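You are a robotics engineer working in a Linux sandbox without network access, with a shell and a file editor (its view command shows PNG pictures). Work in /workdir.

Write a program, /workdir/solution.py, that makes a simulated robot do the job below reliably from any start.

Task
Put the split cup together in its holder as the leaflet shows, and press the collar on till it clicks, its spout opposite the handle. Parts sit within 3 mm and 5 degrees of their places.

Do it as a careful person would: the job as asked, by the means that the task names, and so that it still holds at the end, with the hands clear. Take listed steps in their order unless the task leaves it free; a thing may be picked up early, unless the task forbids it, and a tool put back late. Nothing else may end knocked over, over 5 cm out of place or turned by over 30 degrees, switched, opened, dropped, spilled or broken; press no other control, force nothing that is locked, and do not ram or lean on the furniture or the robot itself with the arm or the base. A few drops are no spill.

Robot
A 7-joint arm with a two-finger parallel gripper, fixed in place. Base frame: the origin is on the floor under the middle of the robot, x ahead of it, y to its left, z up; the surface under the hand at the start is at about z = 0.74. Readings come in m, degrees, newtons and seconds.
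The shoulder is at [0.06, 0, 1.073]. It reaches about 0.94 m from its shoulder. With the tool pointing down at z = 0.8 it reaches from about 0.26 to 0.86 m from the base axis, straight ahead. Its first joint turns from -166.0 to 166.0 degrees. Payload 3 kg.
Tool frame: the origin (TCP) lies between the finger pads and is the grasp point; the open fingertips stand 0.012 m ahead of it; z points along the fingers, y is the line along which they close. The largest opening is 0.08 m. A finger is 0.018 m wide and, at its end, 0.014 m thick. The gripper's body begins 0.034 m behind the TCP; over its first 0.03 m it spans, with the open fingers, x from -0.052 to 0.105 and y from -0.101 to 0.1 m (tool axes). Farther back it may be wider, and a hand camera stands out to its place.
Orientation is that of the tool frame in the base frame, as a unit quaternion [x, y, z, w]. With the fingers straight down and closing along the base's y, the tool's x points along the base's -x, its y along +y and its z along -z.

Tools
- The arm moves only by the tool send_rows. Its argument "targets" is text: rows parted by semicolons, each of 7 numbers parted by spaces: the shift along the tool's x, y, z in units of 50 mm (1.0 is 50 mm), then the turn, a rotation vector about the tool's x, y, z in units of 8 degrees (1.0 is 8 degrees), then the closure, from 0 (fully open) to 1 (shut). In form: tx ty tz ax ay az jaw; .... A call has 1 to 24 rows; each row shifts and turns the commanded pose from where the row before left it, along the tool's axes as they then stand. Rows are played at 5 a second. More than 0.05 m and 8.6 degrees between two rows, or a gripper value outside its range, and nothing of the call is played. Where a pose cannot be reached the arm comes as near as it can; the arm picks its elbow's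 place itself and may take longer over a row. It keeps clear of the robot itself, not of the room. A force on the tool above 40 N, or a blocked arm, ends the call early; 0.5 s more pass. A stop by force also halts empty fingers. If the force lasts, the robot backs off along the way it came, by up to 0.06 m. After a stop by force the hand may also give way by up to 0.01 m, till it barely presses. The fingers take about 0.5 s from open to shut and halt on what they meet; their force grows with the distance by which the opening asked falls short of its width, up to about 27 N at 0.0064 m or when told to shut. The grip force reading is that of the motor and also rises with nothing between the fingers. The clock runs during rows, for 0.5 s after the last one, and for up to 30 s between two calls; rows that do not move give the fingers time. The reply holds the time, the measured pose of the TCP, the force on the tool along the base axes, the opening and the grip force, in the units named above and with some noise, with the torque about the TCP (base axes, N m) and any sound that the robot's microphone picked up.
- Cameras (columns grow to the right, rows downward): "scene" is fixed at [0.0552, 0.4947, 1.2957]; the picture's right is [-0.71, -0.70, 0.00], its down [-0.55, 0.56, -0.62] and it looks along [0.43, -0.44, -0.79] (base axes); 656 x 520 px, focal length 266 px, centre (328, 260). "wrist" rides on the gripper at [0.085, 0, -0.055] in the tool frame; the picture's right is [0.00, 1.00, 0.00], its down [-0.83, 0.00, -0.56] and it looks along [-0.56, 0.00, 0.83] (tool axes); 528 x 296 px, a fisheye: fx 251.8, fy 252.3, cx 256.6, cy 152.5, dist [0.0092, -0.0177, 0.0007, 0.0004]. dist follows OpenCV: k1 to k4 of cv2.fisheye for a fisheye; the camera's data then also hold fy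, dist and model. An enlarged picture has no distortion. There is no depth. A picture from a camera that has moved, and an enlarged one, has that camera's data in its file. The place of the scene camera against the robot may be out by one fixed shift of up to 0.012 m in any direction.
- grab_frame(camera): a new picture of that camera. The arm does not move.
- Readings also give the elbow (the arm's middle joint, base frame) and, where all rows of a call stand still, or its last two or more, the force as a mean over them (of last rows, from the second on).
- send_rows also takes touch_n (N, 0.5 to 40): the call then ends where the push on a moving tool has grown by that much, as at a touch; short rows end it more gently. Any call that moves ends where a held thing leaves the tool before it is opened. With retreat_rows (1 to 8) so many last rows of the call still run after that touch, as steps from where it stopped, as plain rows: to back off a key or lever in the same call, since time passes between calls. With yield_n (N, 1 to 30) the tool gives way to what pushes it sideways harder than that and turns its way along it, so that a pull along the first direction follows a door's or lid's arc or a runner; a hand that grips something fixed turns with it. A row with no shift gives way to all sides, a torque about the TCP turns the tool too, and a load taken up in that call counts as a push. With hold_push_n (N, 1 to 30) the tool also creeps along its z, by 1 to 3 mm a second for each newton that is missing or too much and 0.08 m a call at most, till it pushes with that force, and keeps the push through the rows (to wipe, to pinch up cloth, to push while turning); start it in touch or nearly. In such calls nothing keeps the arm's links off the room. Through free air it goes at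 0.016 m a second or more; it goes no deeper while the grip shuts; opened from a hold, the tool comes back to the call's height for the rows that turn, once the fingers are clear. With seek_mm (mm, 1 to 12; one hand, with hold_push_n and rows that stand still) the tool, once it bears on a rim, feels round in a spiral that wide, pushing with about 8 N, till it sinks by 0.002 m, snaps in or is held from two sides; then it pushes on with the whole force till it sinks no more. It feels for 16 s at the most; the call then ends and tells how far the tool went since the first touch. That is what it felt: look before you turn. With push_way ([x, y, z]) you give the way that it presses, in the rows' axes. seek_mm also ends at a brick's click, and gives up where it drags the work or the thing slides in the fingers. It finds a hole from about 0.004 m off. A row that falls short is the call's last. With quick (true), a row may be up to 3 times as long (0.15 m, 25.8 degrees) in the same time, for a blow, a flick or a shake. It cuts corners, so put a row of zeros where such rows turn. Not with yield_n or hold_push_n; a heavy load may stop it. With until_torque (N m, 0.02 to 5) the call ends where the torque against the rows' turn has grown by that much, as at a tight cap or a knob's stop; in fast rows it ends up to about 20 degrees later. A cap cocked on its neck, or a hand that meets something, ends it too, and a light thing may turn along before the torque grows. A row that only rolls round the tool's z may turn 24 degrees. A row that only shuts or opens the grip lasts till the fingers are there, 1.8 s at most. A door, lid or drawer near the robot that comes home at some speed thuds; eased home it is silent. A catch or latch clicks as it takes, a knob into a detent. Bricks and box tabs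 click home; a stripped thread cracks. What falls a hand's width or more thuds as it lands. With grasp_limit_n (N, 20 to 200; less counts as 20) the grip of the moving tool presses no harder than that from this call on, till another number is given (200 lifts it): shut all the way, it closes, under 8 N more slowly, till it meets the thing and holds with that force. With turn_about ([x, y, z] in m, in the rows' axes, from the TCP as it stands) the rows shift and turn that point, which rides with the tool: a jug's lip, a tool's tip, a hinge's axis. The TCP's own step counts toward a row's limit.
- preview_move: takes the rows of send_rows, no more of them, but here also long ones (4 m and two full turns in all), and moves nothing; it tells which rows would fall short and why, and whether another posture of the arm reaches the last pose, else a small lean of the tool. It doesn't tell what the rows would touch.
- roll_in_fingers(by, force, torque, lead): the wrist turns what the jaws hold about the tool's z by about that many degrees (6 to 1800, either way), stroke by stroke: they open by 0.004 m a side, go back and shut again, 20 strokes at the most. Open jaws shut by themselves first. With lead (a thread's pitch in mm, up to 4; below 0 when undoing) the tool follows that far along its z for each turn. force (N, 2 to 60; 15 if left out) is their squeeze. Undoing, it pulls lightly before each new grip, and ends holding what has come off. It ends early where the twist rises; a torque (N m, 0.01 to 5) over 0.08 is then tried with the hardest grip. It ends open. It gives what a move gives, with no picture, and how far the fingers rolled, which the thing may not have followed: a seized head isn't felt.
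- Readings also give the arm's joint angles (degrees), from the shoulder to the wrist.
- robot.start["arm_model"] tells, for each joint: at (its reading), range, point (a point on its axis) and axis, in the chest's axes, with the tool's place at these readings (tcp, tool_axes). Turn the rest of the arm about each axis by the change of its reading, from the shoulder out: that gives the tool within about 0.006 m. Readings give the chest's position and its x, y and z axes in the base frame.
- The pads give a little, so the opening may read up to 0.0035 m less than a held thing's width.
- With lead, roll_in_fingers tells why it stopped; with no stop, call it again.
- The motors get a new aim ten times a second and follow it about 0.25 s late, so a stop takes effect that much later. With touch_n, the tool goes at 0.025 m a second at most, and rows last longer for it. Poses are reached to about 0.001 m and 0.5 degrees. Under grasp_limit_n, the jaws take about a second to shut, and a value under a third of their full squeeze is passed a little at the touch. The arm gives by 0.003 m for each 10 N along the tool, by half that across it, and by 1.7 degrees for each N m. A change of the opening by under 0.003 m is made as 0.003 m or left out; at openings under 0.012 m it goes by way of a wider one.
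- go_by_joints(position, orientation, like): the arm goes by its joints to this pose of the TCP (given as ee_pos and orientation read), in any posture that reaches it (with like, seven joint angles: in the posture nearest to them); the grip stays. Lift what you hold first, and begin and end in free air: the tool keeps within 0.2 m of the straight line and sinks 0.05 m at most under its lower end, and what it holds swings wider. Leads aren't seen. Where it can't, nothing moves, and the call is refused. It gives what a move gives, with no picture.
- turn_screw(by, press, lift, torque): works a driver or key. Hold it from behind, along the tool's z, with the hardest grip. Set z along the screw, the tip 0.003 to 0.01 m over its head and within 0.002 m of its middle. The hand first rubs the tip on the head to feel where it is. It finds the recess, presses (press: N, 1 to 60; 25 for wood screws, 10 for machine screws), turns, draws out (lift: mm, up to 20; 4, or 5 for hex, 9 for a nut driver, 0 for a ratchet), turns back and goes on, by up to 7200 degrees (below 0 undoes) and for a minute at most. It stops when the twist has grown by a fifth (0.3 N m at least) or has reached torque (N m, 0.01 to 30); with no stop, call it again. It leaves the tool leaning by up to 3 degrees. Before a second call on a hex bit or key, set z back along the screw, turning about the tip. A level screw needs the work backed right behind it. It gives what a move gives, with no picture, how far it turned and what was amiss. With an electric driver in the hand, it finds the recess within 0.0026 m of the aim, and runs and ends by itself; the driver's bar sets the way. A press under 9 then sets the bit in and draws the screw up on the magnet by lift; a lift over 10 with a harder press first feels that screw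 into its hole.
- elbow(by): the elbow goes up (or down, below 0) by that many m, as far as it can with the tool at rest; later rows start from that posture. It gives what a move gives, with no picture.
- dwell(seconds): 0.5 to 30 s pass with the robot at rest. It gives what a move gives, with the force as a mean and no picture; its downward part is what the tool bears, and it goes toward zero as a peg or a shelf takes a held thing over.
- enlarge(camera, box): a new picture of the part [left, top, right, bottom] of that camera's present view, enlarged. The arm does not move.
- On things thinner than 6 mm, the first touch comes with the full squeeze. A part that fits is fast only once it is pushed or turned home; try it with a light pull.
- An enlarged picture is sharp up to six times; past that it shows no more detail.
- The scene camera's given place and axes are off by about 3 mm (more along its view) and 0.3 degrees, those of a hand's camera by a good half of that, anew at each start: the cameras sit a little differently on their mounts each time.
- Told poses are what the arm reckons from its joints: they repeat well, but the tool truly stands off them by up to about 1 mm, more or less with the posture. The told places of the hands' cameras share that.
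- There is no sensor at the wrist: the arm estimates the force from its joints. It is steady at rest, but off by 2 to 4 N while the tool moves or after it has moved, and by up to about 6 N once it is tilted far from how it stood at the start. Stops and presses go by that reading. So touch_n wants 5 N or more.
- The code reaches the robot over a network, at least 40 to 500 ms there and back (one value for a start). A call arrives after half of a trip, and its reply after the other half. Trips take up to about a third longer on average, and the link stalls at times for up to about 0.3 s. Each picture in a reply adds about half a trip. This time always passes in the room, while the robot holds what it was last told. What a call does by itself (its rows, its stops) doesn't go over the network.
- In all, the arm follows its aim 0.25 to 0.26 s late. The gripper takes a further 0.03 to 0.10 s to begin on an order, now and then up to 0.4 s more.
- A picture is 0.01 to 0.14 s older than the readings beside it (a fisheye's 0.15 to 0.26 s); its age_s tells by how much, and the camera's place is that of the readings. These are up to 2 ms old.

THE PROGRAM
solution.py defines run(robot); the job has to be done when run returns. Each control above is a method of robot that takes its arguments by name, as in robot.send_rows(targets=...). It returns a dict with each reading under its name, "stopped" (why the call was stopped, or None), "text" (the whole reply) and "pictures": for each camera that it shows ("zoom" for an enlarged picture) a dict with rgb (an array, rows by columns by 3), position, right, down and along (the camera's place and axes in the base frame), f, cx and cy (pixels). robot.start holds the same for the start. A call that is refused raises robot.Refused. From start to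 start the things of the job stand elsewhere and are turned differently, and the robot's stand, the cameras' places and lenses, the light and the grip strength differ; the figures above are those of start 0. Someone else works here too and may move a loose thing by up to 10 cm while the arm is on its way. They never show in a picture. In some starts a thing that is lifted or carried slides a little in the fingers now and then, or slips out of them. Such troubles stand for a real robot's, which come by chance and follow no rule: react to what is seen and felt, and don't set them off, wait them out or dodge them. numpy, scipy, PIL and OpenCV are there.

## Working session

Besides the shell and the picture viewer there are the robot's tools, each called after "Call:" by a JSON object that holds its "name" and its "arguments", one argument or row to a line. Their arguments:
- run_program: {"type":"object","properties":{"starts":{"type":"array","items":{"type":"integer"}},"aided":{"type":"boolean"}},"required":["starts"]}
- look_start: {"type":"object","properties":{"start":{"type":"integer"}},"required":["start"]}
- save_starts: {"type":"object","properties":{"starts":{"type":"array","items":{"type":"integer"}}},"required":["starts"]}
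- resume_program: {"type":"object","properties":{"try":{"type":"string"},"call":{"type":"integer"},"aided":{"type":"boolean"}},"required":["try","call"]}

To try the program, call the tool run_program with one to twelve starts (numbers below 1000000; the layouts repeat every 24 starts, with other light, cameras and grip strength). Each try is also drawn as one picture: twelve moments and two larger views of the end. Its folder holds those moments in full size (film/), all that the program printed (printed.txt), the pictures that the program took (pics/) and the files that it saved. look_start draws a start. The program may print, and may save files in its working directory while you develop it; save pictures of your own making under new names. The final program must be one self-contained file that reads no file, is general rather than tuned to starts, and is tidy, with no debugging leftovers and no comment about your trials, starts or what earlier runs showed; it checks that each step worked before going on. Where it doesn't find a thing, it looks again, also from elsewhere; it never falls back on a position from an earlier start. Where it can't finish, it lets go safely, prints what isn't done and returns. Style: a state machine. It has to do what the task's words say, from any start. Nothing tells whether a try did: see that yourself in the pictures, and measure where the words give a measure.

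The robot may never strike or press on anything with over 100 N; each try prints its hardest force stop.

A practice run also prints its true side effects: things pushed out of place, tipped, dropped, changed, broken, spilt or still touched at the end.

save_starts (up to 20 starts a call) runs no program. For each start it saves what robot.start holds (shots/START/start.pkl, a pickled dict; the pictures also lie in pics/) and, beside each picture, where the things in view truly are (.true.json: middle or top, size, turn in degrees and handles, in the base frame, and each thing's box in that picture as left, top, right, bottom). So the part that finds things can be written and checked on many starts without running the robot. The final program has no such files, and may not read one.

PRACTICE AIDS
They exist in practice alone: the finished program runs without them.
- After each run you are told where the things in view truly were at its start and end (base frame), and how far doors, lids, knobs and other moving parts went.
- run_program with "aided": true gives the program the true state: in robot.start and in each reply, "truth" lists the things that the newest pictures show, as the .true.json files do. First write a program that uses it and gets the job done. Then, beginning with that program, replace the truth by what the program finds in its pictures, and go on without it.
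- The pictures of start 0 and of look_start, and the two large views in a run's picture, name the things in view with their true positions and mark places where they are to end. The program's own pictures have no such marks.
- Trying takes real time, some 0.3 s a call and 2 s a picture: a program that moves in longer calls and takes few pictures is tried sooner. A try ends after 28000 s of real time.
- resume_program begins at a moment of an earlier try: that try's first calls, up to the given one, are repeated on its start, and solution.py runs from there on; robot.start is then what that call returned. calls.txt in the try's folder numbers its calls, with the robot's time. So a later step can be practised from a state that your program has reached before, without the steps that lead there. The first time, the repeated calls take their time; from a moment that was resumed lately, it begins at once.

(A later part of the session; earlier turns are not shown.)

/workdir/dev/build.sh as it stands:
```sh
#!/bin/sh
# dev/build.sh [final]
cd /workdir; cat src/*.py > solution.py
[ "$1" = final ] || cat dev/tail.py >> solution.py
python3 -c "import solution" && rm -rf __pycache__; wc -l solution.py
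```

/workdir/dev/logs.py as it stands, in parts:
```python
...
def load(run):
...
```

```bash
cd /workdir && sed -n 1,360p src/f_job.py
```

```text
# ---------------------------------------------------------------- choosing and measuring a hold

CARRY_GAP = 35 * MM
TOUCH_N = 10
LEAST_SUPPORT = 0.45
GRIP_ERRORS = [np.array([x, 0, 0]) * MM for x in (-7, -3, 3, 7)]
SLIDES = [np.array([0, 0, z]) * MM for z in (2, 8, 14, 20, 26)]


def hand_boxes(opening):
    """Boxes around the fingers, their links, the gripper's body and the camera, by two corners in the tool's frame."""
    gap = opening / 2 / MM
    return np.array([((-10, -gap - 15, -99), (10, gap + 15, 12)), ((-10, -gap - 32, -99), (10, gap + 32, -12)),
                     ((-52, -101, -99), (35, 101, -34)), ((35, -25, -99), (105, 25, -34))]) * MM


def finger_room(opening):
    """Points that the fingertips take up, in the tool's frame."""
    gap = opening / 2 / MM
    return np.vstack(both_sides(box((-8, 0, 8), (gap + 2, gap + 8, gap + 13), (-8, 0, 8))))


def clearance(tool, opening, points):
    """How far the hand stays from points; below 0 it meets them."""
    local = place(inverse(tool), points)
    return min(np.maximum(low - local, local - high).max(1).min() for low, high in hand_boxes(opening))


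def above_table(tool, opening):
    """How far the hand's lowest corner stays above the table."""
    return tool[2, 3] + (hand_boxes(opening) * tool[2, :3]).min(1).sum(1).min() - TABLE_Z


class Surroundings:
    """What lies around a stray part: points on known things, and views of the table, the first from high above."""

    def __init__(self, obstacles, views, stray, cup):
        self.obstacles, self.views, self.middle, self.cup = obstacles, views, stray.middle, cup[:3, 3]
        self.free = np.maximum(views[0].likeness(BARE_WOOD), grown(views[0].draw(stray.rest.shape, stray.pose)[0], 3))

    def clutter(self, points):
        """How much of the table under some points isn't bare, the stray part aside."""
        pixels = self.views[0].project(points * (1, 1, 0) + TABLE_Z * UP)
        return 1 - (sample(self.free, pixels) * self.views[0].shows(pixels)).mean()

    def crowding(self, tool, opening):
        """How much of the fingers' place no view shows as free air, with bare table behind it."""
        points = place(tool, finger_room(opening))
        sights = [(view, view.project(points)) for view in self.views]
        seen = [sample(view.likeness(BARE_WOOD), pixels) * view.shows(pixels) for view, pixels in sights]
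        return 1 - np.max(seen, 0).mean()

    def room(self, plan):
        """How far the hand stays from known things and from the table, at both ends of a plan."""
        tools, opening = (plan.take, shifted(plan.put, 3 * MM * UP)), plan.grip.opening
        return min(min(clearance(tool, opening, self.obstacles), above_table(tool, opening)) for tool in tools)

    def hindrance(self, spot):
        """What speaks against a spot of the table for taking a part up there."""
        around = spot + [far * heading(way) for far in (0.02, 0.045, 0.06, 0.075) for way in range(0, 360, 15)]
        tall = self.obstacles[self.obstacles[:, 2] > BLOCK_Z + 0.015]
        too_far = max(0.03 - spare_reach(downward(spot, 0)), 0)
        too_near = max(0.4 - length((spot - SHOULDER)[:2]), 0)
        too_tight = max(0.115 - np.hypot(*(tall - spot).T[:2]).min(), 0)
        return self.clutter(around) + 30 * too_far + 5 * too_near + 10 * too_tight

    def bare_spot(self):
        """A spot near the cup where a part can be set down and taken anew."""
        spots = [self.cup + far * heading(way) - 0.05 * UP for far in (0.18, 0.23) for way in range(0, 360, 10)]
        return min(spots, key=self.hindrance)

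    def way_out(self, face, plans, tight_spots, failed):
        """For drawing a part, given by points on it, to where a plan has room: the shut hand's pose, and the shift."""
        takes = {plan.take.round(4).tobytes(): plan for plan in plans if tilt_of(plan.take) < 25}.values()

        def hardship(plan, by):
            tool, opening = shifted(plan.take, by), plan.grip.opening
            return (strain(tool) + 10 * self.clutter(place(tool, finger_room(opening)))
                    + 400 * max(0.01 - clearance(tool, opening, self.obstacles), 0))

        def way_cost(by):
            end = self.middle + by
            blocked = np.maximum.accumulate([self.clutter(face + step) > 0.05 for step in np.linspace(0, by, 12)])
            shove = length(by) * blocked.mean()
            tightness = sum(max(0.1 - length(end - spot), 0) for spot in tight_spots)
            return (self.hindrance(end) + min((hardship(plan, by) for plan in takes), default=0) + 20 * tightness
                    + 0.5 * length(by) + 10 * shove + 100 * max(shove - 0.025, 0))

        def tool_cost(tool):
            way = [shifted(tool, shift * share) for share in (0, 0.25, 0.5, 1)]
            return (max(strain(step) + 400 * max(0.01 - clearance(step, 0, self.obstacles), 0) for step in way)
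                    + 40 * length(tool[:3, 3] - self.middle) + 60 * tool[2, 3] + tilt_of(tool) / 20
                    + 4 * self.clutter(place(tool, finger_room(0)))
                    + sum(length(change_between(tool, bad)) < 25 for bad in failed))

        shifts = [far * heading(way) for way in range(0, 360, 10) for far in np.arange(0.02, 0.19, 0.02)]
        shift = min(shifts, key=way_cost)
        tools = [advanced(downward(tip, yaw) @ pose(rotation=turn(y=lean)), -FINGERTIP)
                 for tip in (self.middle + face[::4]) / 2 for yaw in range(0, 360, 20) for lean in (0, 12)]
        return min(tools, key=tool_cost), shift


# ---------------------------------------------------------------- the job

class Job:
    """The state machine. Each state is a method that does one step, checks it and returns the next state."""
    MOST_VISITS = 16
    LOOKOUTS = [(0, 0), (0, 0.17), (0, -0.17), (-0.15, 0), (0, 0.33), (0, -0.33)]
    # Azimuth, distance from the shoulder's axis, height and yaw: off the mast, over the shoulder and to the front.
    WAY_ROUND_MAST = [(130, 0.53, 1.1, 20), (150, 0.5, 1.2, 90), (170, 0.42, 1.28, 130), (175, 0.25, 1.32, 140),
                      (175, 0.08, 1.32, 130), (60, 0.15, 1.32, 80), (70, 0.45, 1.1, 70)]
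    NUDGES = [(0, 0), (0, 0), (1, 0), (-1, 0), (0, 1), (0, -1), (0, 0), (2, 1), (-2, -1), (2, -1), (-2, 1), (0, 0)]

    def __init__(self, robot):
        self.arm = Arm(robot)
        self.todo, self.done = parts_in_order(), []
        self.hints = self.places_to_look(robot.start)
        self.cup = self.around = self.sighting = self.plan = self.hold = None
        self.turn_to_next()

    def turn_to_next(self):
        """Forgets what concerned the last part."""
        self.home = False       # whether the part has been felt or heard to reach its seat
        self.too_far = False    # whether, from where it stands, the arm could only bring it there aslant
        self.visits, self.failed_grips, self.false_sightings, self.tight_spots = Counter(), [], [], []

    @property
    def part(self):
        return self.todo[0]

    @property
    def elusive(self):
        """Whether the handle or the collar had better be moved first, as the usual grips fail or don't reach."""
        return (len(self.failed_grips) > 2 or self.too_far) and not isinstance(self.part, Divider)

    def run(self):
        state = self.get_ready
        while state:
            self.visits[state] += 1
            try:
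                state = state() if self.visits[state] <= self.MOST_VISITS else self.give_up()
            except (Mishap, self.arm.robot.Refused):
                state = self.recover

    # -------- the cup

    @staticmethod
    def places_to_look(start):
        """Where the first pictures show the cup, then places all round the robot's front."""
        spots = [spot_cup(View(picture, white_of(picture))) for picture in start["pictures"].values()]
        ahead = azimuth(np.array(start["ee_pos"]))
        arc = [SHOULDER + 0.62 * heading(np.clip(ahead + by, -105, 105)) for by in (0, 35, -35, 70, -70)]
        return [spot for spot in spots if spot is not None] + arc

    def overlook(self, spot, beyond=0.0, left=0.0):
        """Takes the camera high above a spot of the table, or a little off it."""
        spot = spot + beyond * heading(azimuth(spot)) + left * heading(azimuth(spot) + 90)
        self.arm.travel(at_height(downward(spot - 0.14 * heading(azimuth(spot)), azimuth(spot)), TABLE_Z + 0.28))
        if abs(self.arm.joints[2]) > 75:
            self.arm.unwind(self.arm.tool)

    def view_cup(self, yaw, back=0.0):
        """A close picture of the cup and of the place of its handle, looking along a yaw."""
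        middle = self.cup[:3, 3]
        self.arm.travel(downward(middle + 0.085 * UP - 0.02 * heading(azimuth(middle)) - back * heading(yaw), yaw))
        solids = [*CUP_BODY, place(Handle.seat, np.vstack(HANDLE_SHAPE))] if back else CUP_BODY
        return self.arm.look(solids, self.cup, 0.022)

    def get_ready(self):
        """Frees the arm if it begins behind the mast of its stand."""
        def station(side, distance, z, yaw):
            return at_height(downward(SHOULDER + distance * heading(side), yaw), z)

        if abs(azimuth(self.arm.tool[:3, 3])) < 90 or self.arm.can_go(station(40, 0.45, 1.05, 40)):
            return self.survey
        for waypoint in self.WAY_ROUND_MAST:
            with suppress(Mishap):
                self.arm.go(station(*waypoint))
        return self.get_ready

    def survey(self):
        """Looks for the cup from above the next likely place."""
        if not self.hints:
            return self.give_up
        self.overlook(self.hints.pop(0))
        self.arm.unwind(self.arm.tool)
        spot = spot_cup(self.arm.look())
        if spot is not None:
            self.overlook(spot)
            self.arm.white = white_of(self.arm.picture())
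            spot = spot_cup(self.arm.look())
        if spot is None:
            return self.survey
        self.cup = pose(spot)
        return self.gauge

    def gauge(self):
        """Measures the rim from three sides, which gives the cup's place and the camera's in the hand."""
        arm, views, turns, rims = self.arm, [], [], []
        for by in (0, -90, 90):
            views.append(self.view_cup(azimuth(self.cup[:3, 3]) + by))
            rim, support = fit_rim(views[-1], fit_rim(views[-1], self.cup, 14, 3)[0], 4, 3)
            if support < 0.6:
                return self.survey
            self.cup = at_height(pose(rim[:3, 3]), RIM_Z)
            turns.append(arm.tool[:3, :3])
            rims.append(rim[:3, 3] - RIM_Z * UP)
        unknowns = np.vstack([np.c_[np.eye(3)[:, :2], -rotation] for rotation in turns])
        x, y, *offset = np.linalg.lstsq(unknowns, np.concatenate(rims), rcond=None)[0]
        if length(unknowns @ [x, y, *offset] - np.concatenate(rims)) > 3 * MM:
            return self.survey
        arm.mount = arm.mount + offset
        for view, rotation in zip(views, turns):
            view.origin = view.origin + rotation @ offset
        self.cup = pose((x, y, RIM_Z), turn(z=spot_slot(views, (x, y, RIM_Z))))
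        return self.inspect

    def remeasure_cup(self, view):
        """The cup has a little play in its holder. Keeps what is known of it where it doesn't show well."""
        rim, support = fit_rim(view, self.cup, 2, 0.3)
        if support > 0.7:
            self.cup = pose((*rim[:2, 3], RIM_Z), self.cup[:3, :3])

    def view_slot(self):
        """A close picture from the side of the handle's slot, on which the cup's yaw is measured anew as well."""
        view = self.view_cup(bearing(-self.cup[:3, 0]), back=0.025)
        if self.hold is not None:
            view = view.without(self.part.shape, self.arm.tool @ self.hold)
        if Collar().seating(view, self.cup) == MISSING:
            self.remeasure_cup(view)
            bare = Handle().seating(view, self.cup) == MISSING
            slot = view if bare else view.without(HANDLE_SHAPE, self.cup @ Handle.seat)
            turned, support = fit_slot(slot, self.cup, 5)
            self.cup = turned if support > 0.65 else self.cup
        return view

    def inspect(self):
        """Looks into the cup and turns to the first part that isn't in its seat."""
        view = self.view_slot()
        while self.todo:
            seating = self.part.seating(view, self.cup, self.home)
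            if seating == MISSING:
                self.home = False
                return self.find
            if seating == ENTERED:
                if isinstance(self.part, Collar):
                    return self.press
                return self.search if self.visits[self.push_home] % 3 == 2 else self.push_home
            self.done.append(self.todo.pop(0))
            self.turn_to_next()
        return self.finish

    # -------- taking a part

    def apart(self, view):
        """A view without the one other part that has the colour of the handle or of the collar."""
        if isinstance(self.part, Collar):
            return view.without(HANDLE_SHAPE, self.cup @ Handle.seat)
        collar = Collar().sight(view) if isinstance(self.part, Handle) else None
        return view.without(COLLAR_SHAPE, collar.pose) if collar and collar.score > 0.6 else view

    def sight_part(self, view, expected=None):
        return self.part.sight(self.apart(view).without(CUP_BODY, self.cup), expected)

    def find(self):
        """Looks for the part from high above, from one place after another."""
        if self.part.astray or self.elusive:
            return self.search
        for beyond, left in self.LOOKOUTS:
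            self.overlook(self.cup[:3, 3], beyond, left)
            view = self.arm.look()
            for false in self.false_sightings[:-1]:
                view = view.without(false.rest.shape, false.pose)
            self.sighting = self.sight_part(view)
            if self.sighting and self.sighting.score > 0.4:
                return self.approach
        self.false_sightings = []
        return self.search

    def obstacles(self):
        """Points on what stands in the hand's way: the cup, its holder and the parts fitted so far."""
        side = np.linspace(-68, 68, 15)
        holder = [(x, y, -50) for x in side for y in side if np.hypot(x, y) > 53]
        fitted = [place(part.seat, part.marks()) for part in self.done]
        return place(self.cup, np.vstack([*CUP_RIM, *SLOT_BLOCK, np.array(holder) * MM, *fitted]))

    def drawbacks(self, plan):
        """What speaks against a plan, want of room aside."""
        take, put = plan.take, plan.put
        failures = sum(length(change_between(take, tool)) < 6 for tool in self.failed_grips)
        way = length(change_between(take, self.arm.tool))
        return strain(take) + strain(put) + plan.grip.drawback + 2 * failures + way / 300

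    def reachable(self, plan):
        """Whether the arm, from its present posture, would get to both ends of a plan."""
        take, put = plan.tool, within_reach(plan.put)
        way = [self.arm.aim, take, at_height(take, HOVER_Z), at_height(put, HOVER_Z), put]
        legs = [path_between(start, end, 1) for start, end in zip(way, way[1:])]
        return self.arm.can_go(*(step for leg in legs for step in reversed(leg[::-10])))

    def plans(self, stand, grips):
        """The plans for fitting the part; first the one that is easiest for the arm and has most room for the hand."""
        part, obstacles = self.part, self.obstacles()

        def cost(plan):
            return self.drawbacks(plan) + 400 * max(0.012 - clearance(plan.tool, plan.grip.opening, obstacles), 0)

        seat = self.cup @ part.seat
        return sorted((Plan(spun(stand, yaw), grip, seat) for grip in grips for yaw in part.alike), key=cost)

    def approach(self):
        """Hovers over the part and looks closely, till it is where the hand expects it."""
        arm, part, last = self.arm, self.part, self.sighting
        self.plan = first = self.plans(last.upright, part.grips)[0]
        arm.opening = first.grip.opening
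        arm.travel(first.hover)
        self.sighting = self.sight_part(arm.look(part.shape, last.pose, 0.025), last.middle)
        if not self.sighting or self.sighting.score < 0.55:
            part.astray = len(self.false_sightings) == 2
            self.false_sightings.append(last)
            self.failed_grips.append(first.take)
            return self.find
        self.plan = self.plans(self.sighting.upright, part.grips)[0]
        self.too_far = tilt_of(within_reach(self.plan.put)) > 8 and not self.visits[self.set_down]
        if self.elusive:
            return self.search
        miss = change_between(first.hover, self.plan.hover)
        return self.approach if length(miss[:3]) > 12 or length(miss[3:]) > 12 else self.grasp

    def holding(self):
        """Whether the fingers stand as far apart as the part is wide."""
        return -3 * MM < self.arm.width - self.plan.grip.width < 1.3 * MM and self.arm.width > 0.8 * MM

    def let_go(self):
        """Opens the fingers and draws them back."""
        self.hold = None
        self.arm.set_opening(self.plan.grip.opening)
        self.arm.go(advanced(self.arm.aim, -0.03))
        self.arm.rise(HOVER_Z)

    def grasp(self):
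        """Lowers the open fingers around the part, unless they touch something on the way."""
        arm, tool = self.arm, self.plan.tool
        arm.opening = self.plan.grip.opening
        arm.go(advanced(tool, min(tool[2, 3] - HOVER_Z + 0.01, -0.03)))
        arm.go(tool, step=0.005, touch=TOUCH_N)
        return self.pinch if arm.tool[2, 3] < tool[2, 3] + 2.5 * MM else self.back_off

    def close_on_part(self):
        """Shuts the fingers. Tells whether they hold the part."""
        self.hold = self.plan.grip.squeezed(inverse(self.arm.tool) @ self.plan.stand)
        self.arm.set_opening(0)
        return self.holding()

    def pinch(self):
        """Shuts the fingers, and makes sure that they hold the part as planned."""
        part = self.part
        if not self.close_on_part() or self.measure_hold(part.grip_spread, part.grip_spread, GRIP_ERRORS) < 0.25:
```

```bash
cd /workdir && sed -n 360,700p src/f_job.py
```

```text
        if not self.close_on_part() or self.measure_hold(part.grip_spread, part.grip_spread, GRIP_ERRORS) < 0.25:
            return self.back_off
        self.hold = self.plan.grip.squeezed(self.hold)
        part.astray = True
        return self.lift

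    def back_off(self):
        """Leaves a grip that didn't work, so that another is tried."""
        self.failed_grips.append(self.plan.take)
        self.let_go()
        return self.find

    def measure_hold(self, spread, wider_spread, shifts):
        """Measures the part in the fingers, where it may be off by one of the shifts. Tells how well it showed."""
        arm, part = self.arm, self.part
        corners = np.vstack(part.shape)
        view = arm.look([corners, corners - 0.025 * UP], arm.tool @ self.hold, 0.006)
        twisted = [part.fit_held(view, arm.tool @ spun(self.hold, yaw), spread, 2.5) for yaw in part.twists]
        slid = [part.fit_held(view, arm.tool @ shifted(self.hold, shift), wider_spread, 3) for shift in shifts]
        (found, support), elsewhere = (max(fits, key=lambda one: one[1]) for fits in (twisted, slid))
        if elsewhere[1] > support + 0.08:
            found, support = elsewhere
        if support > LEAST_SUPPORT:
            self.hold = part.settled(inverse(arm.tool) @ found, self.plan.grip)
        return support

    def measure_slide(self):
        return self.measure_hold(self.part.held_spread, self.part.slid_spread, SLIDES) > LEAST_SUPPORT

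    def measure_elsewhere(self):
        """Measures the held part a quarter turn round the cup, where nothing of its own colour may lie behind it."""
        here, middle = self.arm.aim, self.cup[:3, 3]
        quarter = np.copysign(90, azimuth(middle) + np.mean(EASY_YAWS) - yaw_and_tilt(here)[0])
        self.arm.go(shifted(turned_about(here, turn(z=quarter), middle), 0.02 * UP))
        shows = self.measure_slide()
        self.arm.go(at_height(here, max(here[2, 3], self.carry_height())))
        return shows

    def carry_height(self):
        """The tool's height at which the held part is clear of the cup and of the other parts."""
        lowest = place(self.arm.tool @ self.hold, np.vstack(self.part.shape))[:, 2].min()
        return self.arm.tool[2, 3] + RIM_Z + CARRY_GAP - lowest

    def lift(self):
        """Lifts the part, and checks that it has come along and hasn't slid too far."""
        self.arm.go(advanced(self.arm.aim, -0.025), step=0.008)
        self.arm.rise(self.carry_height())
        self.measure_slide()
        if not self.holding():
            return self.recover
        return self.align if self.part.overlap(self.hold) > self.part.least_overlap else self.put_back

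    def put_down(self, where):
        """Lowers the held part till it rests at a pose, and lets go."""
        tool = within_reach(where @ inverse(self.hold), where[:3, 3])
        self.arm.rise(self.carry_height())
        self.arm.go(at_height(tool, max(self.carry_height(), tool[2, 3] + 0.03)))
        self.arm.go(shifted(tool, 0.03 * UP), step=0.01, touch=TOUCH_N)
        self.arm.go(shifted(tool, -1 * MM * UP), step=0.002, touch=TOUCH_N, pressing=True)
        self.let_go()

    def put_back(self):
        """Sets a part that is badly held down where it stood, to take it anew."""
        self.put_down(self.plan.stand)
        return self.find

    # -------- a part that has gone astray

    def at_cup(self, point):
        """Whether a point lies in or over the cup."""
        return length((point - self.cup[:3, 3])[:2]) < 53 * MM

    def stray_spots(self, view):
        """Where the part's colour shows, other than on parts that stand as they should; in the cup first."""
        part, view, middle = self.part, self.apart(view), self.cup[:3, 3]
        for other in self.done:
            view = view.without(other.shape, self.cup @ other.seat) if other.name == part.name else view
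        in_cup = view.share(part.colour, view.draw(CUP_BODY, self.cup)[0] * ~view.hidden) > 0.03
        view = view.without(CUP_BODY, self.cup)
        tidy = part.sight(view) if isinstance(part, Divider) else None
        if tidy and tidy.score > 0.75:
            view = view.without(part.shape, tidy.pose)
        spots = [view.on_level(pixel, BLOCK_Z) for pixel in patches(view, part.colour, part.least_stray_area, 0.15)]
        return [middle - 0.01 * UP] * in_cup + sorted(spots, key=lambda spot: length(spot - middle))

    def study(self, spot):
        """Close views of a spot from three sides, without the cup where it stands in the way."""
        views, frame, middle = [], [box((-65, 65), (-65, 65), (-20, 30))], self.cup[:3, 3]
        for yaw in azimuth(spot) + np.array([-90, 0, 100]):
            self.arm.travel(downward((*(spot - 0.02 * heading(yaw))[:2], RIM_Z + 0.1), yaw))
            view = self.apart(self.arm.look(frame, pose(spot)))
            behind_cup = (spot - middle)[:2] @ (view.origin - middle)[:2] < 0
            views.append(view.without(CUP_BODY, self.cup) if behind_cup else view)
        return views

    def loose_parts(self, overview):
        """Points on the parts that wait for their turn."""
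        overview = overview.without(CUP_BODY, self.cup)
        views, points = {self.part.colour: overview.without(self.part.shape, self.sighting.pose)}, []
        for other in reversed(self.todo[1:]):
            view = views.get(other.colour, overview)
            found = other.sight(view)
            if found and found.score > 0.45:
                points.append(place(found.upright, other.marks()))
                views[other.colour] = view.without(other.shape, found.pose)
        return points

    def search(self):
        """Looks for a part that doesn't stand as it was laid out."""
        self.visits[self.push_home], studied = 0, []
        for beyond, left in self.LOOKOUTS[:4]:
            self.overlook(self.cup[:3, 3], beyond, left)
            overview = self.arm.look()
            for spot in self.stray_spots(overview):
                if length(spot - self.cup[:3, 3]) > 0.4 or any(length(spot - other) < 0.035 for other in studied):
                    continue
                studied.append(spot)
                views = self.study(spot)
                likely = self.part.fallen_into(self.cup) if self.at_cup(spot) else []
                self.sighting = self.part.sight_anyhow(views, spot, likely)
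                if self.sighting.score < (0.47 if likely else 0.55):
                    continue
                self.part.astray = self.sighting.rest is not self.part.rest or self.elusive
                if self.part.astray:
                    obstacles = np.vstack([self.obstacles(), *self.loose_parts(overview)])
                    self.around = Surroundings(obstacles, [overview, *views], self.sighting, self.cup)
                    return self.size_up
                if not isinstance(self.part, Divider):
                    return self.approach
        self.part.astray, self.too_far, self.failed_grips = False, False, []
        return self.find

    def size_up(self):
        """Chooses how to get at a stray part."""
        part, around = self.part, self.around

        def cost(plan):
            return (self.drawbacks(plan) + tilt_of(plan.take) / 20 + 10 * around.crowding(plan.take, plan.grip.opening)
                    + 1500 * max(-2 * MM - around.room(plan), 0))

        plans = part.rescues(self.sighting.pose, self.cup, around.bare_spot())
        plans = sorted((plan for plan in plans if tilt_of(plan.take) < 70), key=cost)
        if not plans:
            return self.search
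        self.plan = next(filter(self.reachable, plans[:20]), plans[0])
        by_its_faces = self.plan.grip.width < 0.01
        hemmed_in = around.room(self.plan) < -3.5 * MM or len(self.failed_grips) > (2 if by_its_faces else 0)
        if self.at_cup(self.sighting.middle) or not hemmed_in:
            return self.salvage
        standing = sum(isinstance(other, Divider) and not other.astray for other in self.todo)
        if standing and self.sighting.middle[2] < BLOCK_Z + 0.01:
            # It can only be got at once the dividers that still stand in the block are out of the hand's way.
            self.todo.insert(standing, self.todo.pop(0))
            self.turn_to_next()
            return self.find
        return self.drag

    def drag(self):
        """Presses on a part that lies propped or hemmed in, and draws it out onto bare table."""
        arm, face = self.arm, place(self.sighting.pose, self.part.marks())
        plans = self.part.rescues(self.sighting.pose, self.cup, self.around.bare_spot())
        tool, shift = self.around.way_out(face, plans, self.tight_spots, self.failed_grips)
        arm.opening, top = 0, face[:, 2].max()
        arm.travel(at_height(tool, RIM_Z + 0.08))
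        if not arm.go(at_height(tool, top + 0.025), step=0.005, touch=TOUCH_N):
            arm.go(at_height(tool, TABLE_Z + FINGERTIP), step=0.003, touch=7, pressing=True)
        if TABLE_Z + above_table(arm.tool, 0) > top + 4 * MM:
            # The hand bears on something else, which must not be drawn away.
            self.failed_grips.append(tool)
        else:
            arm.draw_along(shift, push=7)
            self.tight_spots.append(self.sighting.middle)
            self.failed_grips = []
        arm.rise(HOVER_Z)
        return self.search

    def salvage(self):
        """Grips a stray part as it lies, with the fingertips just off what it lies on."""
        arm, tool = self.arm, self.plan.tool
        arm.opening = self.plan.grip.opening
        arm.travel(at_height(advanced(tool, -0.04), RIM_Z + 0.1))
        if arm.go(advanced(tool, -0.04), step=0.01, touch=TOUCH_N):
            return self.back_off
        arm.go(advanced(tool, 4 * MM), step=0.0022, touch=7, pressing=True)
        arm.go(advanced(arm.tool, -0.5 * MM))
        shortfall = (tool[:3, 3] - arm.tool[:3, 3]) @ tool[:3, 2]
        if shortfall > (7 if self.failed_grips else 4.5) * MM or not self.close_on_part():
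            return self.back_off
        arm.go(advanced(arm.aim, -0.03), step=0.006)
        return self.set_down

    def set_down(self):
        """Lays a stray part where the plan has it go."""
        self.put_down(self.plan.goal)
        self.failed_grips, self.too_far = [], False
        flat_on_cup = self.plan.goal[2, 3] > RIM_Z - 0.01 and self.plan.grip.width > 0.05
        return self.scoop if flat_on_cup else self.search

    def scoop(self):
        """Takes the divider by the edge that juts out over the cup, stands it on the rim and grips it squarely."""
        arm, part, flat = self.arm, self.part, self.plan.goal
        raised = part.raised(flat)
        plans = self.plans(raised, [replace(part.grips[1], opening=40 * MM)])
        plans = list(filter(self.reachable, plans)) or plans
        self.plan = plans[(self.visits[self.scoop] - 1) % len(plans)]
        edge = part.height * UP
        under = shifted(self.plan.tool, place(flat, edge) - place(raised, edge) + 16 * MM * raised[:3, 1])
        arm.opening = self.plan.grip.opening
        arm.rise(RIM_Z + 0.07)
        arm.go(advanced(under, -0.07))
        if arm.go(under, step=0.004, touch=TOUCH_N):
            return self.back_off
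        arm.set_opening(30 * MM)
        self.hold, arm.opening = inverse(self.plan.grip.pose), 0
        with suppress(Mishap):
            arm.go(self.plan.tool, step=0.003, pressing=True)
        return self.stand_up if self.holding() else self.back_off

    def stand_up(self):
        """Stands the divider on the cup's rim and grips it anew, so that it sits squarely in the fingers."""
        arm, raised = self.arm, self.plan.stand
        outward = heading(bearing(raised[:3, 2]))
        upright = pose(self.cup[:3, 3] + 43 * MM * outward, turn(z=bearing(raised[:3, 0])))
        arm.go(shifted(upright @ self.plan.grip.pose, 0.025 * UP), step=0.006)
        arm.lift_elbow()
        arm.go(shifted(arm.aim, -0.04 * UP), step=0.003, touch=6, pressing=True)
        self.plan = Plan(upright, self.part.grips[0], self.plan.goal)
        arm.set_opening(self.plan.grip.opening)
        arm.go(self.plan.tool, step=0.004, touch=TOUCH_N)
        return self.pinch

    # -------- fitting it

    def entry(self):
        """The tool's pose at which the held part just enters, the point that does, and how far to go on."""
        part, jams = self.part, self.visits[self.insert] - 1
        nudge = np.array(self.NUDGES[jams % len(self.NUDGES)] if jams > 0 else (0, 0)) * 0.7 * MM
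        entry = self.cup @ shifted(part.seat, np.r_[nudge, part.travel])
        upright, mouth, depth = entry @ inverse(self.hold), place(entry, part.mouth), part.deepest(self.hold)
        if spare_reach(advanced(upright, depth)) < 0.004:
            depth = min(depth, part.least_depth + 5 * MM)
        return within_reach(upright, mouth, depth), mouth, depth

    def align(self):
        """Carries the part over its seat and measures both once more."""
        arm, part = self.arm, self.part
        arm.rise(self.carry_height())
        if self.visits[self.insert] % 3 == 2:
            self.view_slot()
        above = self.entry()[0]
        arm.go(advanced(above, -CARRY_GAP - (RIM_Z - (above @ self.hold)[2, 3])))
        shows = self.measure_slide() or (self.holding() and self.measure_elsewhere())
        if not self.holding():
            return self.recover
        if not shows:
            self.failed_grips.append(self.plan.take)
            return self.put_back
        self.remeasure_cup(arm.look(CUP_RIM, self.cup).without(part.shape, arm.tool @ self.hold))
        return self.insert

    def insert(self):
        """Leads the part in, and lets go only once it has sunk far enough to stay. After six jams it is taken anew."""
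        arm, part = self.arm, self.part
        tool, mouth, depth = self.entry()
        arm.go(advanced(tool, -CARRY_GAP))
        for attempt in range(5):
            if attempt:
                arm.go(advanced(tool, -6 * MM))
            if arm.go(advanced(tool, -2.5 * MM), step=0.004, touch=TOUCH_N):
                break
            miss = (place(arm.tool @ self.hold, part.mouth) - mouth) @ tool[:3, :2]
            if length(miss) < part.play:
                break
        arm.go(advanced(tool, depth), step=0.003, touch=TOUCH_N, pressing=True)
        sunk = (place(arm.tool @ self.hold, part.mouth) - mouth) @ tool[:3, 2]
        if sunk < part.least_depth:
            arm.go(advanced(tool, -0.02), step=0.01)
            return self.align if self.visits[self.insert] % 6 else self.put_back
        self.home = isinstance(part, Handle) and sunk > part.travel - 1.5 * MM
        self.let_go()
        return self.inspect

    def push_home(self):
        """Pushes a part that stands proud down with shut fingers."""
        arm, seat = self.arm, self.cup @ self.part.seat
        top = place(seat, self.part.height * UP)
        tool = within_reach(downward(top + FINGERTIP * UP, bearing(-seat[:3, 0])), top)
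        arm.opening = 0
        arm.travel(shifted(tool, 0.065 * UP))
        arm.go(shifted(tool, -8 * MM * UP), step=0.004, touch=12, pressing=True)
        self.home = arm.tool[2, 3] < tool[2, 3] + 2 * MM
        arm.rise(RIM_Z + 0.08)
        return self.inspect

    def press(self):
        """Presses on the collar's ledge, with one finger on either side, a little harder each time till it clicks."""
        arm, ledge = self.arm, place(self.cup @ Collar.seat, 11.5 * MM * UP)
        yaw = azimuth(ledge) + 45 * ((self.visits[self.press] - 1) % 4)
        tool = within_reach(downward(ledge + FINGERTIP * UP, yaw), ledge)
        arm.opening = 71 * MM
        arm.travel(shifted(tool, 0.05 * UP))
        arm.go(shifted(tool, 0.02 * UP))
        arm.go(shifted(tool, -8 * MM * UP), step=0.003, touch=6, pressing=True)
        for stroke in (7, 2, 2, 2, 2):
            if "snap" not in arm.heard:
                arm.go(shifted(arm.aim, -stroke * MM * UP), step=0.002, pressing=True)
        self.home = "snap" in arm.heard
        arm.rise(RIM_Z + 0.08)
        return self.inspect

    # -------- ends and mishaps

    def recover(self):
        """After a blocked move or a slip: backs off, and finds out how things stand."""
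        self.arm.get_clear(RIM_Z + 0.08)
        if self.hold is not None and self.holding():
            if np.allclose(self.plan.goal, self.cup @ self.part.seat, atol=0.02):
                return self.align
            self.failed_grips.append(self.plan.take)
            return self.put_back
        self.hold = None
        return self.survey if self.cup is None else self.inspect

    def finish(self):
        """Takes the hand clear of the finished cup."""
        self.arm.rise(RIM_Z + 0.15)
        print("Done: the dividers and the handle are in their seats, and the collar has clicked.")

    def give_up(self):
        """Sets down what is held, takes the hand clear and tells what is left."""
        with suppress(Mishap, self.arm.robot.Refused):
            if self.hold is not None:
                self.put_back()
        with suppress(Mishap, self.arm.robot.Refused):
            self.arm.rise(RIM_Z + 0.15)
        print("Not done:", ", ".join(part.name for part in self.todo))


def run(robot):
    Job(robot).run()
```

```bash
cd /workdir && cat tmp/s27.py; echo ------; cat tmp/s26.py; echo -----; cat runs/092_start428/calls.txt | head -40; cat runs/092_start428/printed.txt | head -30; cat dev/resume.sh; cat dev/tail.py
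```

```text
import sys,json,cv2,glob,io,contextlib,re,numpy as np
sys.path[:0]=['/workdir','/workdir/dev']
exec(open('/workdir/solution.py').read())
from logs import load,pic
from multiprocessing import Pool
cv2.setNumThreads(1)
P={p.name:p for p in parts_in_order()}
def cases():
    for run in sorted(glob.glob('runs/0[5-9]*/log.pkl')):
        run=run[:-8]
        with contextlib.redirect_stdout(io.StringIO()) as b: L=load(run)
        if b.getvalue(): continue
        n=0
        for i in range(1,len(L)-2):
            T=L[i:i+3]
            if all(e['tag'].startswith('search') and 'divider' in e['tag'] and e['cam']=='zoom' for e in T) and L[i-1]['cam']=='wrist' and all(length((e['p']-e['cup'][:3,3])[:2])<.024 for e in T):
                n+=1
                if n<=1 or (n<=4 and '426' in run): yield run,T
def one(c):
    run,T=c; part=P[T[0]['tag'].split(' ',1)[1]]; cup=T[0]['cup']; out=[]
    views=[View(pic(run,e),e['white'],place(pose(e['p'],e['R']),e['mount'])).without(finger_shape(e['width']),pose(e['p'],e['R'])) for e in T]
    for vs in(views,[v.with_pale(part.colour,CUP_BODY,cup) for v in views]):
        s=part.sight_anyhow(vs,cup[:3,3]-.01*UP,part.fallen_into(cup))
        out.append('%s t%.0f n%.0f %.2f'%(((s.middle-cup[:3,3])*1000).round().tolist(),angle_between(UP,s.pose[:3,2]),angle_between(UP,s.pose[:3,1]),s.score))
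    return '%s %d %s | '%(run[5:],T[0]['n'],part.name[:3])+' | '.join(out)
if __name__=='__main__':
    with Pool() as p: print(*p.map(one,list(cases()),1),sep='\n')
------
import sys,json,cv2,glob,re,numpy as np
src=open('/workdir/solution.py').read().replace("return np.array([xs[best], ys[best], RIM_Z]) if score[best] > 0.3 else None","return np.array([xs[best], ys[best], score[best]])")
exec(src)
from multiprocessing import Pool
cv2.setNumThreads(1)
D={}
for d in sorted(glob.glob('runs/*_start*')+glob.glob('shots/*')):
    if glob.glob(d+'/pics/000_scene.json') and not re.search('09[34]|08[89]|091',d.split('_')[0]): D.setdefault(int(re.search(r'(\d+)$',d).group(1)),d)
def one(k):
    o=[]
    for n in('scene','wrist'):
        c=json.load(open(f'{D[k]}/pics/000_{n}.json')); c['rgb']=cv2.imread(f'{D[k]}/pics/000_{n}.png')[:,:,::-1].copy()
        o.append(spot_cup(View(c,white_of(c))))
    return o
if __name__=='__main__':
    with Pool() as p: R=dict(zip(D,p.map(one,D)))
    T={l:np.median([R[k][0][:2] for k in R if k%24==l],0) for l in range(24)}
    good=[[],[]]; none=[0,0]
    for k in R:
        for i,o in enumerate(R[k]):
            if o[2]<=.3: none[i]+=1
            elif length(o[:2]-T[k%24])<.03: good[i].append(o[2])
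            else: print(k,'scene wrist'.split()[i],o.round(2),'other',R[k][1-i].round(2),'true',T[k%24].round(2))
    print(len(R),'none',none,[np.percentile(g,[0,5,50]).round(2) for g in good],'neither',[k for k in R if max(o[2] for o in R[k])<=.3])
-----
1 3.2 s send_rows
2 4.0 s send_rows
3 4.9 s send_rows
4 5.7 s send_rows
5 6.5 s send_rows
6 7.3 s send_rows
7 8.2 s send_rows
Not done: long divider, medium divider, medium divider, short divider, short divider, handle, collar END t8 calls 7
#!/bin/sh
# dev/resume.sh RUN CALL: builds a solution that takes up RUN's knowledge of cup and camera
cd /workdir; dev/build.sh
python3 - "$1" "$2" >> solution.py <<'P'
import sys; sys.path.insert(0,'dev')
from logs import load
e=[e for e in load('runs/'+sys.argv[1]) if e['n']<=int(sys.argv[2])][-1]
print(f"""
def _ready(self):
    self.cup=np.array({e['cup'].tolist()}); self.arm.mount=np.array({e['mount'].tolist()}); self.arm.white=np.array({e['white'].tolist()})
    for p in self.todo: p.astray=p.name=={e['tag'].split(' ',1)[1]!r}
    return self.inspect
Job.get_ready=_ready""")
P


# ======== dev logging (not part of the final program)
import io as _io, contextlib as _cl, pickle as _pk, traceback as _tb
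_LOG=[]; _ST=dict(state='',job=None,t=0,truth=None,n=0)
np.set_printoptions(precision=2,suppress=True,linewidth=200)
def _r(x,k=2): return np.round(np.asarray(x,float),k).tolist()
class _Robot:
    def __init__(s,r): s.r=r; s.start=r.start; s.Refused=r.Refused
    def __getattr__(s,name):
        def call(**k):
            try: rep=getattr(s.r,name)(**k)
            except s.Refused as e: print('   REFUSED',name,e); raise
            _ST['n']+=1; _ST['t']=rep.get('time',_ST['t']); _ST['rep']=rep if 'ee_pos' in rep else _ST.get('rep')
            if rep.get('heard'): print('   HEARD',rep['heard'],rep.get('contact_force'))
            if rep.get('stopped') and 'as much as was asked' not in rep['stopped']: print('   STOP',rep['stopped'],rep['ee_pos'],rep['contact_force'])
            if name in('grab_frame','enlarge'):
                j=_ST['job']; a=j.arm; _ST['truth']=rep.get('truth')
                _LOG.append(dict(n=_ST['n'],cam=k['camera'] if name=='grab_frame' else 'zoom',tag=_ST['state'],p=a.tool[:3,3].copy(),R=a.tool[:3,:3].copy(),width=a.width,truth=rep.get('truth'),time=_ST['t'],mount=a.mount.copy(),white=a.white.copy(),cup=j.cup,hold=j.hold))
            return rep
        return call
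def _wrap_state(name):
    f=getattr(Job,name)
    def g(self):
        _ST['state']=name+' '+(self.part.name if self.todo else ''); q=self.arm.joints; print('%s #%d t%.0f'%(_ST['state'],_ST['n'],_ST['t']),*(['Q',q] if abs(q[2])>45 else []))
        r=f(self)
        if name in('gauge','inspect') and self.cup is not None: print('   cup',_r(self.cup[:2,3]*1000,1),_r(bearing(self.cup[:3,0])),'mount',_r((self.arm.mount-CAMERA_MOUNT)*1000,1))
        if name=='size_up' and self.plan: print('   plan',_r(self.plan.grip.pose[:3,3]*1000,0),'w',self.plan.grip.width,'tilt',_r(angle_between(-UP,self.plan.tool[:3,2]),0),'goal',_r(self.plan.goal[:3,3]*1000,0))
        if name in('find','approach','search') and self.sighting and not (name=='find' and r==self.search): print('   sight',"t%.0f n%.0f"%(angle_between(UP,self.sighting.pose[:3,2]),angle_between(UP,self.sighting.pose[:3,1])),_r(self.sighting.middle*1000,0),_r(bearing(self.sighting.pose[:3,0]),0),_r(self.sighting.score))
        if name=='approach' and self.plan: print('   grip',_r(self.plan.grip.pose[:3,3]*1000,0),_r(bearing(-self.plan.grip.pose[:3,0]),0),'lean',_r(angle_between(-UP,self.plan.tool[:3,2]),1))
        if name in('pinch','lift','align') and self.hold is not None: print('   hold',_r(change_between(inverse(self.plan.grip.pose),self.hold),1),'w',self.arm.width,'sup',_r(_ST.get('sup',0)),'ov',_r(self.part.overlap(self.hold)*1000,1))
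        return r
    g.__name__=name; setattr(Job,name,g)
for _n in 'get_ready survey gauge inspect find approach grasp lift put_back align insert push_home press recover give_up finish pinch back_off size_up drag set_down scoop search salvage stand_up'.split():
    if hasattr(Job,_n): _wrap_state(_n)
_fit=fit
def fit(*a,**k):
    r=_fit(*a,**k)
    if a[2] is not None: _ST.setdefault('sups',[]).append(r[1]); _ST['sup']=max(_ST['sups'])
    return r
_look=Arm.look
def _look2(self,*a,**k):
    _ST['sups']=[]; return _look(self,*a,**k)
Arm.look=_look2
_go=Arm.go
def _go2(self,target,*a,**k):
    r=_go(self,target,*a,**k); j=_ST['job']; d=change_between(within_reach(target),self.tool)
    if _ST['state'].startswith('insert') and j.hold is not None and k.get('touch'):
        m=place(inverse(j.cup@j.part.seat)@self.tool@j.hold,j.part.mouth)-j.part.mouth-j.part.travel*UP
        print('   mouth',_r(m*1000,1),'touch' if r else '',_r(change_between(j.cup@j.part.seat,self.tool@j.hold)[3:],1))
    elif r: print('   touch',_r(d[:3],1),_ST['rep']['contact_force'])
    elif not k.get('pressing') and length(d[:3])>3: print('   OFF',_r(d,1),_ST['rep']['joint angles'])
    return r
Arm.go=_go2
def run(robot):
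    b=_io.StringIO()
    try:
        with _cl.redirect_stdout(b):
            _ST['job']=j=Job(_Robot(robot)); j.run(); print('END t%.0f calls %d'%(_ST['t'],_ST['n']))
    except Exception: b.write(_tb.format_exc())
    finally: open('out.txt','w').write(b.getvalue()); _pk.dump(_LOG,open('log.pkl','wb')); print(*b.getvalue().splitlines()[-2:])
_can=Arm.can_go
def _can2(self,*t):
    r=_can(self,*t)
    if not r: print('   cannot go')
    return r
Arm.can_go=_can2
```

```bash
cd /workdir && sed -n 20,60p runs/092_start426/calls.txt | cut -c1-200; head -60 runs/092_start426/out.txt | cut -c1-200
```

```text
20 29.3 s send_rows
21 32.6 s send_rows
22 33.6 s send_rows
23 33.7 s enlarge
24 35.3 s send_rows
25 36.7 s send_rows
26 36.7 s enlarge
27 41.7 s send_rows
28 42.7 s send_rows
29 43.6 s send_rows
30 43.7 s enlarge
31 47.8 s send_rows
32 47.8 s grab_frame
33 51.2 s send_rows
34 51.3 s enlarge
35 54.7 s send_rows
36 54.8 s enlarge
37 58.5 s send_rows
38 58.6 s enlarge
39 71.2 s send_rows
40 74.2 s go_by_joints
41 74.2 s grab_frame
42 77.0 s send_rows
43 77.1 s grab_frame
44 79.3 s send_rows
45 79.4 s grab_frame
46 81.4 s send_rows
47 81.4 s grab_frame
48 83.2 s send_rows
49 83.3 s grab_frame
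50 85.9 s send_rows
51 85.9 s grab_frame
52 88.3 s send_rows
53 88.3 s grab_frame
54 91.3 s send_rows
55 91.4 s grab_frame
56 95.8 s send_rows
57 95.8 s grab_frame
58 98.5 s send_rows
59 98.5 s grab_frame
60 101.9 s send_rows
get_ready long divider #0 t0
survey long divider #0 t0
gauge long divider #6 t5
   cup [595.4, 376.1] -45.0 mount [1.2, -0.0, -0.7]
inspect long divider #13 t18
   cup [595.2, 376.4] -44.74 mount [1.2, -0.0, -0.7]
find long divider #15 t19
   sight t0 n90 [436.0, 538.0, 783.0] 162.0 0.62
approach long divider #17 t24
   sight t0 n90 [437.0, 541.0, 775.0] 165.0 0.85
   grip [0.0, 0.0, 40.0] 180.0 lean 0.0
grasp long divider #19 t27
pinch long divider #21 t33
   hold [-0.1, -0.0, -0.2, -0.0, 0.0, 0.0] w 0.0024 sup 0.69 ov 29.8
lift long divider #23 t34
   hold [-0.1, -0.0, -0.3, -0.0, 0.0, 0.0] w 0.0024 sup 0.85 ov 29.7
align long divider #26 t37
   STOP stopped in row 23: the held thing left the tool; the commanded pose is now the measured one [0.5953, 0.3768, 0.8828] [-1.8, -0.2, 0.9]
recover long divider #27 t42
inspect long divider #28 t43 Q [-4.1, 41.2, 45.1, 101.3, -35.7, 53.0, -79.0]
   cup [595.6, 375.9] -44.92 mount [1.2, -0.0, -0.7]
find long divider #30 t44 Q [-8.2, 38.3, 46.0, 105.2, -34.6, 51.6, -81.3]
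search long divider #30 t44 Q [-8.2, 38.3, 46.0, 105.2, -34.6, 51.6, -81.3]
   sight t90 n82 [597.0, 362.0, 799.0] 43.0 0.4
find long divider #45 t79
search long divider #57 t96
   sight t90 n81 [598.0, 362.0, 799.0] 42.0 0.39
find long divider #71 t126
search long divider #83 t143
   sight t90 n90 [592.0, 357.0, 799.0] -18.0 0.37
find long divider #97 t172
search long divider #110 t193
   sight t90 n99 [586.0, 351.0, 799.0] -137.0 0.36
find long divider #124 t223
search long divider #136 t239
   sight t90 n81 [597.0, 362.0, 799.0] 43.0 0.4
find long divider #150 t269
search long divider #162 t286
   sight t90 n81 [597.0, 362.0, 799.0] 42.0 0.41
find long divider #176 t316
search long divider #188 t332
   sight t90 n99 [586.0, 351.0, 799.0] -138.0 0.36
find long divider #202 t362 Q [-12.6, -41.3, 46.7, 153.8, 33.0, 61.6, -26.2]
search long divider #215 t382
   sight t90 n91 [592.0, 356.0, 799.0] -121.0 0.36
find long divider #229 t411
search long divider #241 t427
   sight t90 n81 [598.0, 362.0, 799.0] 41.0 0.4
find long divider #255 t457
search long divider #268 t477
   sight t90 n81 [597.0, 362.0, 799.0] 42.0 0.4
find long divider #282 t507
search long divider #294 t524
   sight t90 n80 [598.0, 362.0, 798.0] 41.0 0.39
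find long divider #308 t554
search long divider #320 t570
   sight t89 n99 [586.0, 351.0, 799.0] -134.0 0.36
find long divider #334 t600
search long divider #346 t616
   sight t90 n81 [597.0, 362.0, 799.0] 43.0 0.41
```

```bash
cd /workdir && dev/build.sh final && time python3 tmp/s27.py
```

```text
1736 solution.py
051_start147 47 lon | [-4.0, 1.0, -26.0] t90 n39 0.66 | [-4.0, 1.0, -26.0] t90 n141 0.77
052_start147 48 lon | [-6.0, -5.0, -28.0] t84 n133 0.52 | [-4.0, 2.0, -26.0] t90 n39 0.71
053_start147 48 lon | [-4.0, 1.0, -26.0] t90 n39 0.65 | [-4.0, 2.0, -26.0] t90 n141 0.72
054_start14 104 med | [0.0, -8.0, -13.0] t90 n102 0.64 | [0.0, -8.0, -13.0] t90 n102 0.64
054_start15 154 sho | [-52.0, 24.0, -19.0] t3 n93 0.72 | [-52.0, 23.0, -19.0] t177 n93 0.66
054_start20 43 lon | [21.0, -1.0, -9.0] t90 n86 0.55 | [21.0, -1.0, -9.0] t90 n95 0.83
054_start22 104 med | [-12.0, 3.0, 1.0] t90 n180 0.81 | [-12.0, 3.0, 1.0] t90 n180 0.81
055_start10 44 lon | [-2.0, -9.0, -25.0] t90 n41 0.66 | [-2.0, -9.0, -25.0] t90 n41 0.79
055_start14 73 med | [-24.0, -3.0, -6.0] t61 n83 0.58 | [-24.0, -3.0, -6.0] t61 n83 0.58
055_start20 44 lon | [-2.0, -1.0, -27.0] t90 n39 0.66 | [-2.0, -1.0, -27.0] t90 n141 0.79
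055_start23 155 sho | [-70.0, -17.0, -14.0] t38 n128 0.37 | [-70.0, -17.0, -14.0] t38 n128 0.36
056_start3 234 med | [15.0, 8.0, -25.0] t0 n90 0.49 | [15.0, 8.0, -25.0] t0 n90 0.49
057_start23 154 sho | [-56.0, -14.0, -20.0] t7 n97 0.75 | [-56.0, -14.0, -20.0] t7 n83 0.72
057_start3 339 lon | [-11.0, -30.0, 1.0] t90 n0 0.93 | [-11.0, -30.0, 1.0] t90 n180 0.93
058_start23 159 sho | [-56.0, -14.0, -20.0] t7 n83 0.73 | [-56.0, -14.0, -20.0] t173 n97 0.71
066_start346 42 lon | [13.0, -10.0, -9.0] t90 n91 0.53 | [13.0, -10.0, -9.0] t90 n90 0.75
076_start27 99 med | [-15.0, -4.0, 5.0] t36 n96 0.72 | [-15.0, -4.0, 5.0] t36 n96 0.72
076_start33 127 sho | [16.0, 20.0, 6.0] t52 n66 0.52 | [16.0, 20.0, 6.0] t52 n113 0.76
076_start38 161 sho | [30.0, 22.0, -25.0] t8 n97 0.43 | [-50.0, 29.0, -19.0] t176 n94 0.63
076_start42 72 med | [-4.0, 23.0, 1.0] t91 n179 0.92 | [-4.0, 23.0, 1.0] t91 n179 0.92
079_start31 196 lon | [0.0, -46.0, 1.0] t90 n0 0.91 | [0.0, -46.0, 1.0] t90 n0 0.91
079_start33 141 sho | [23.0, 20.0, 4.0] t43 n88 0.63 | [22.0, 20.0, 4.0] t43 n93 0.68
079_start38 163 sho | [-51.0, 30.0, -20.0] t7 n97 0.73 | [21.0, 31.0, -17.0] t122 n81 0.46
079_start39 72 med | [-41.0, 21.0, 1.0] t90 n0 0.95 | [-41.0, 21.0, 1.0] t90 n0 0.95
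080_start31 201 lon | [-0.0, -46.0, 1.0] t90 n180 0.89 | [-0.0, -46.0, 1.0] t90 n180 0.89
081_start31 202 lon | [-0.0, -46.0, 1.0] t90 n1 0.91 | [-0.0, -46.0, 1.0] t90 n1 0.91
082_start50 74 lon | [4.0, 13.0, -2.0] t132 n87 0.64 | [4.0, 13.0, -2.0] t132 n87 0.81
082_start55 171 sho | [2.0, -14.0, -24.0] t90 n94 0.52 | [20.0, 29.0, -16.0] t120 n86 0.35
082_start57 151 sho | [-13.0, 37.0, 1.0] t91 n1 0.90 | [-13.0, 37.0, 1.0] t91 n1 0.85
091_start4109 59 lon | [-0.0, 1.0, -27.0] t88 n39 0.67 | [-1.0, 2.0, -27.0] t88 n37 0.67
092_start426 42 lon | [2.0, -14.0, -9.0] t90 n82 0.40 | [2.0, -14.0, -9.0] t90 n82 0.76
092_start426 76 lon | [2.0, -14.0, -9.0] t90 n81 0.39 | [2.0, -15.0, -9.0] t90 n81 0.74
092_start426 107 lon | [-4.0, -19.0, -9.0] t90 n90 0.37 | [2.0, -15.0, -9.0] t90 n82 0.74
092_start426 139 lon | [-10.0, -24.0, -9.0] t90 n99 0.36 | [2.0, -14.0, -9.0] t90 n99 0.74
real	4m44.633s
user	9m10.028s
sys	0m4.243s
```

```bash
cd /workdir && cat runs/092_start428/out.txt | cut -c1-220; python3 - <<'E'
import json
for n in('scene','wrist'):
    c=json.load(open(f'/workdir/runs/092_start428/pics/000_{n}.json')); print(n,c['position'])
E
ls runs/092_start428 runs/092_start428/film
```

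```text
get_ready long divider #0 t0
survey long divider #0 t0
recover long divider #1 t3
survey long divider #1 t3
recover long divider #2 t4
survey long divider #2 t4
recover long divider #3 t5
survey long divider #3 t5
recover long divider #4 t6
survey long divider #4 t6
recover long divider #5 t6
survey long divider #5 t6
recover long divider #6 t7
survey long divider #6 t7
recover long divider #7 t8
survey long divider #7 t8
give_up long divider #7 t8
Not done: long divider, medium divider, medium divider, short divider, short divider, handle, collar
END t8 calls 7
scene [0.0523, 0.6484, 1.4535]
wrist [0.1429, 0.3772, 1.0857]
runs/092_start428:
calls.txt
film
film.png
log.pkl
out.txt
pics
printed.txt
solution.py

runs/092_start428/film:
00_0s.png
01_0s.png
02_0s.png
03_6s.png
04_6s.png
05_6s.png
06_6s.png
07_6s.png
08_6s.png
09_8s.png
10_8s.png
11_8s.png
```

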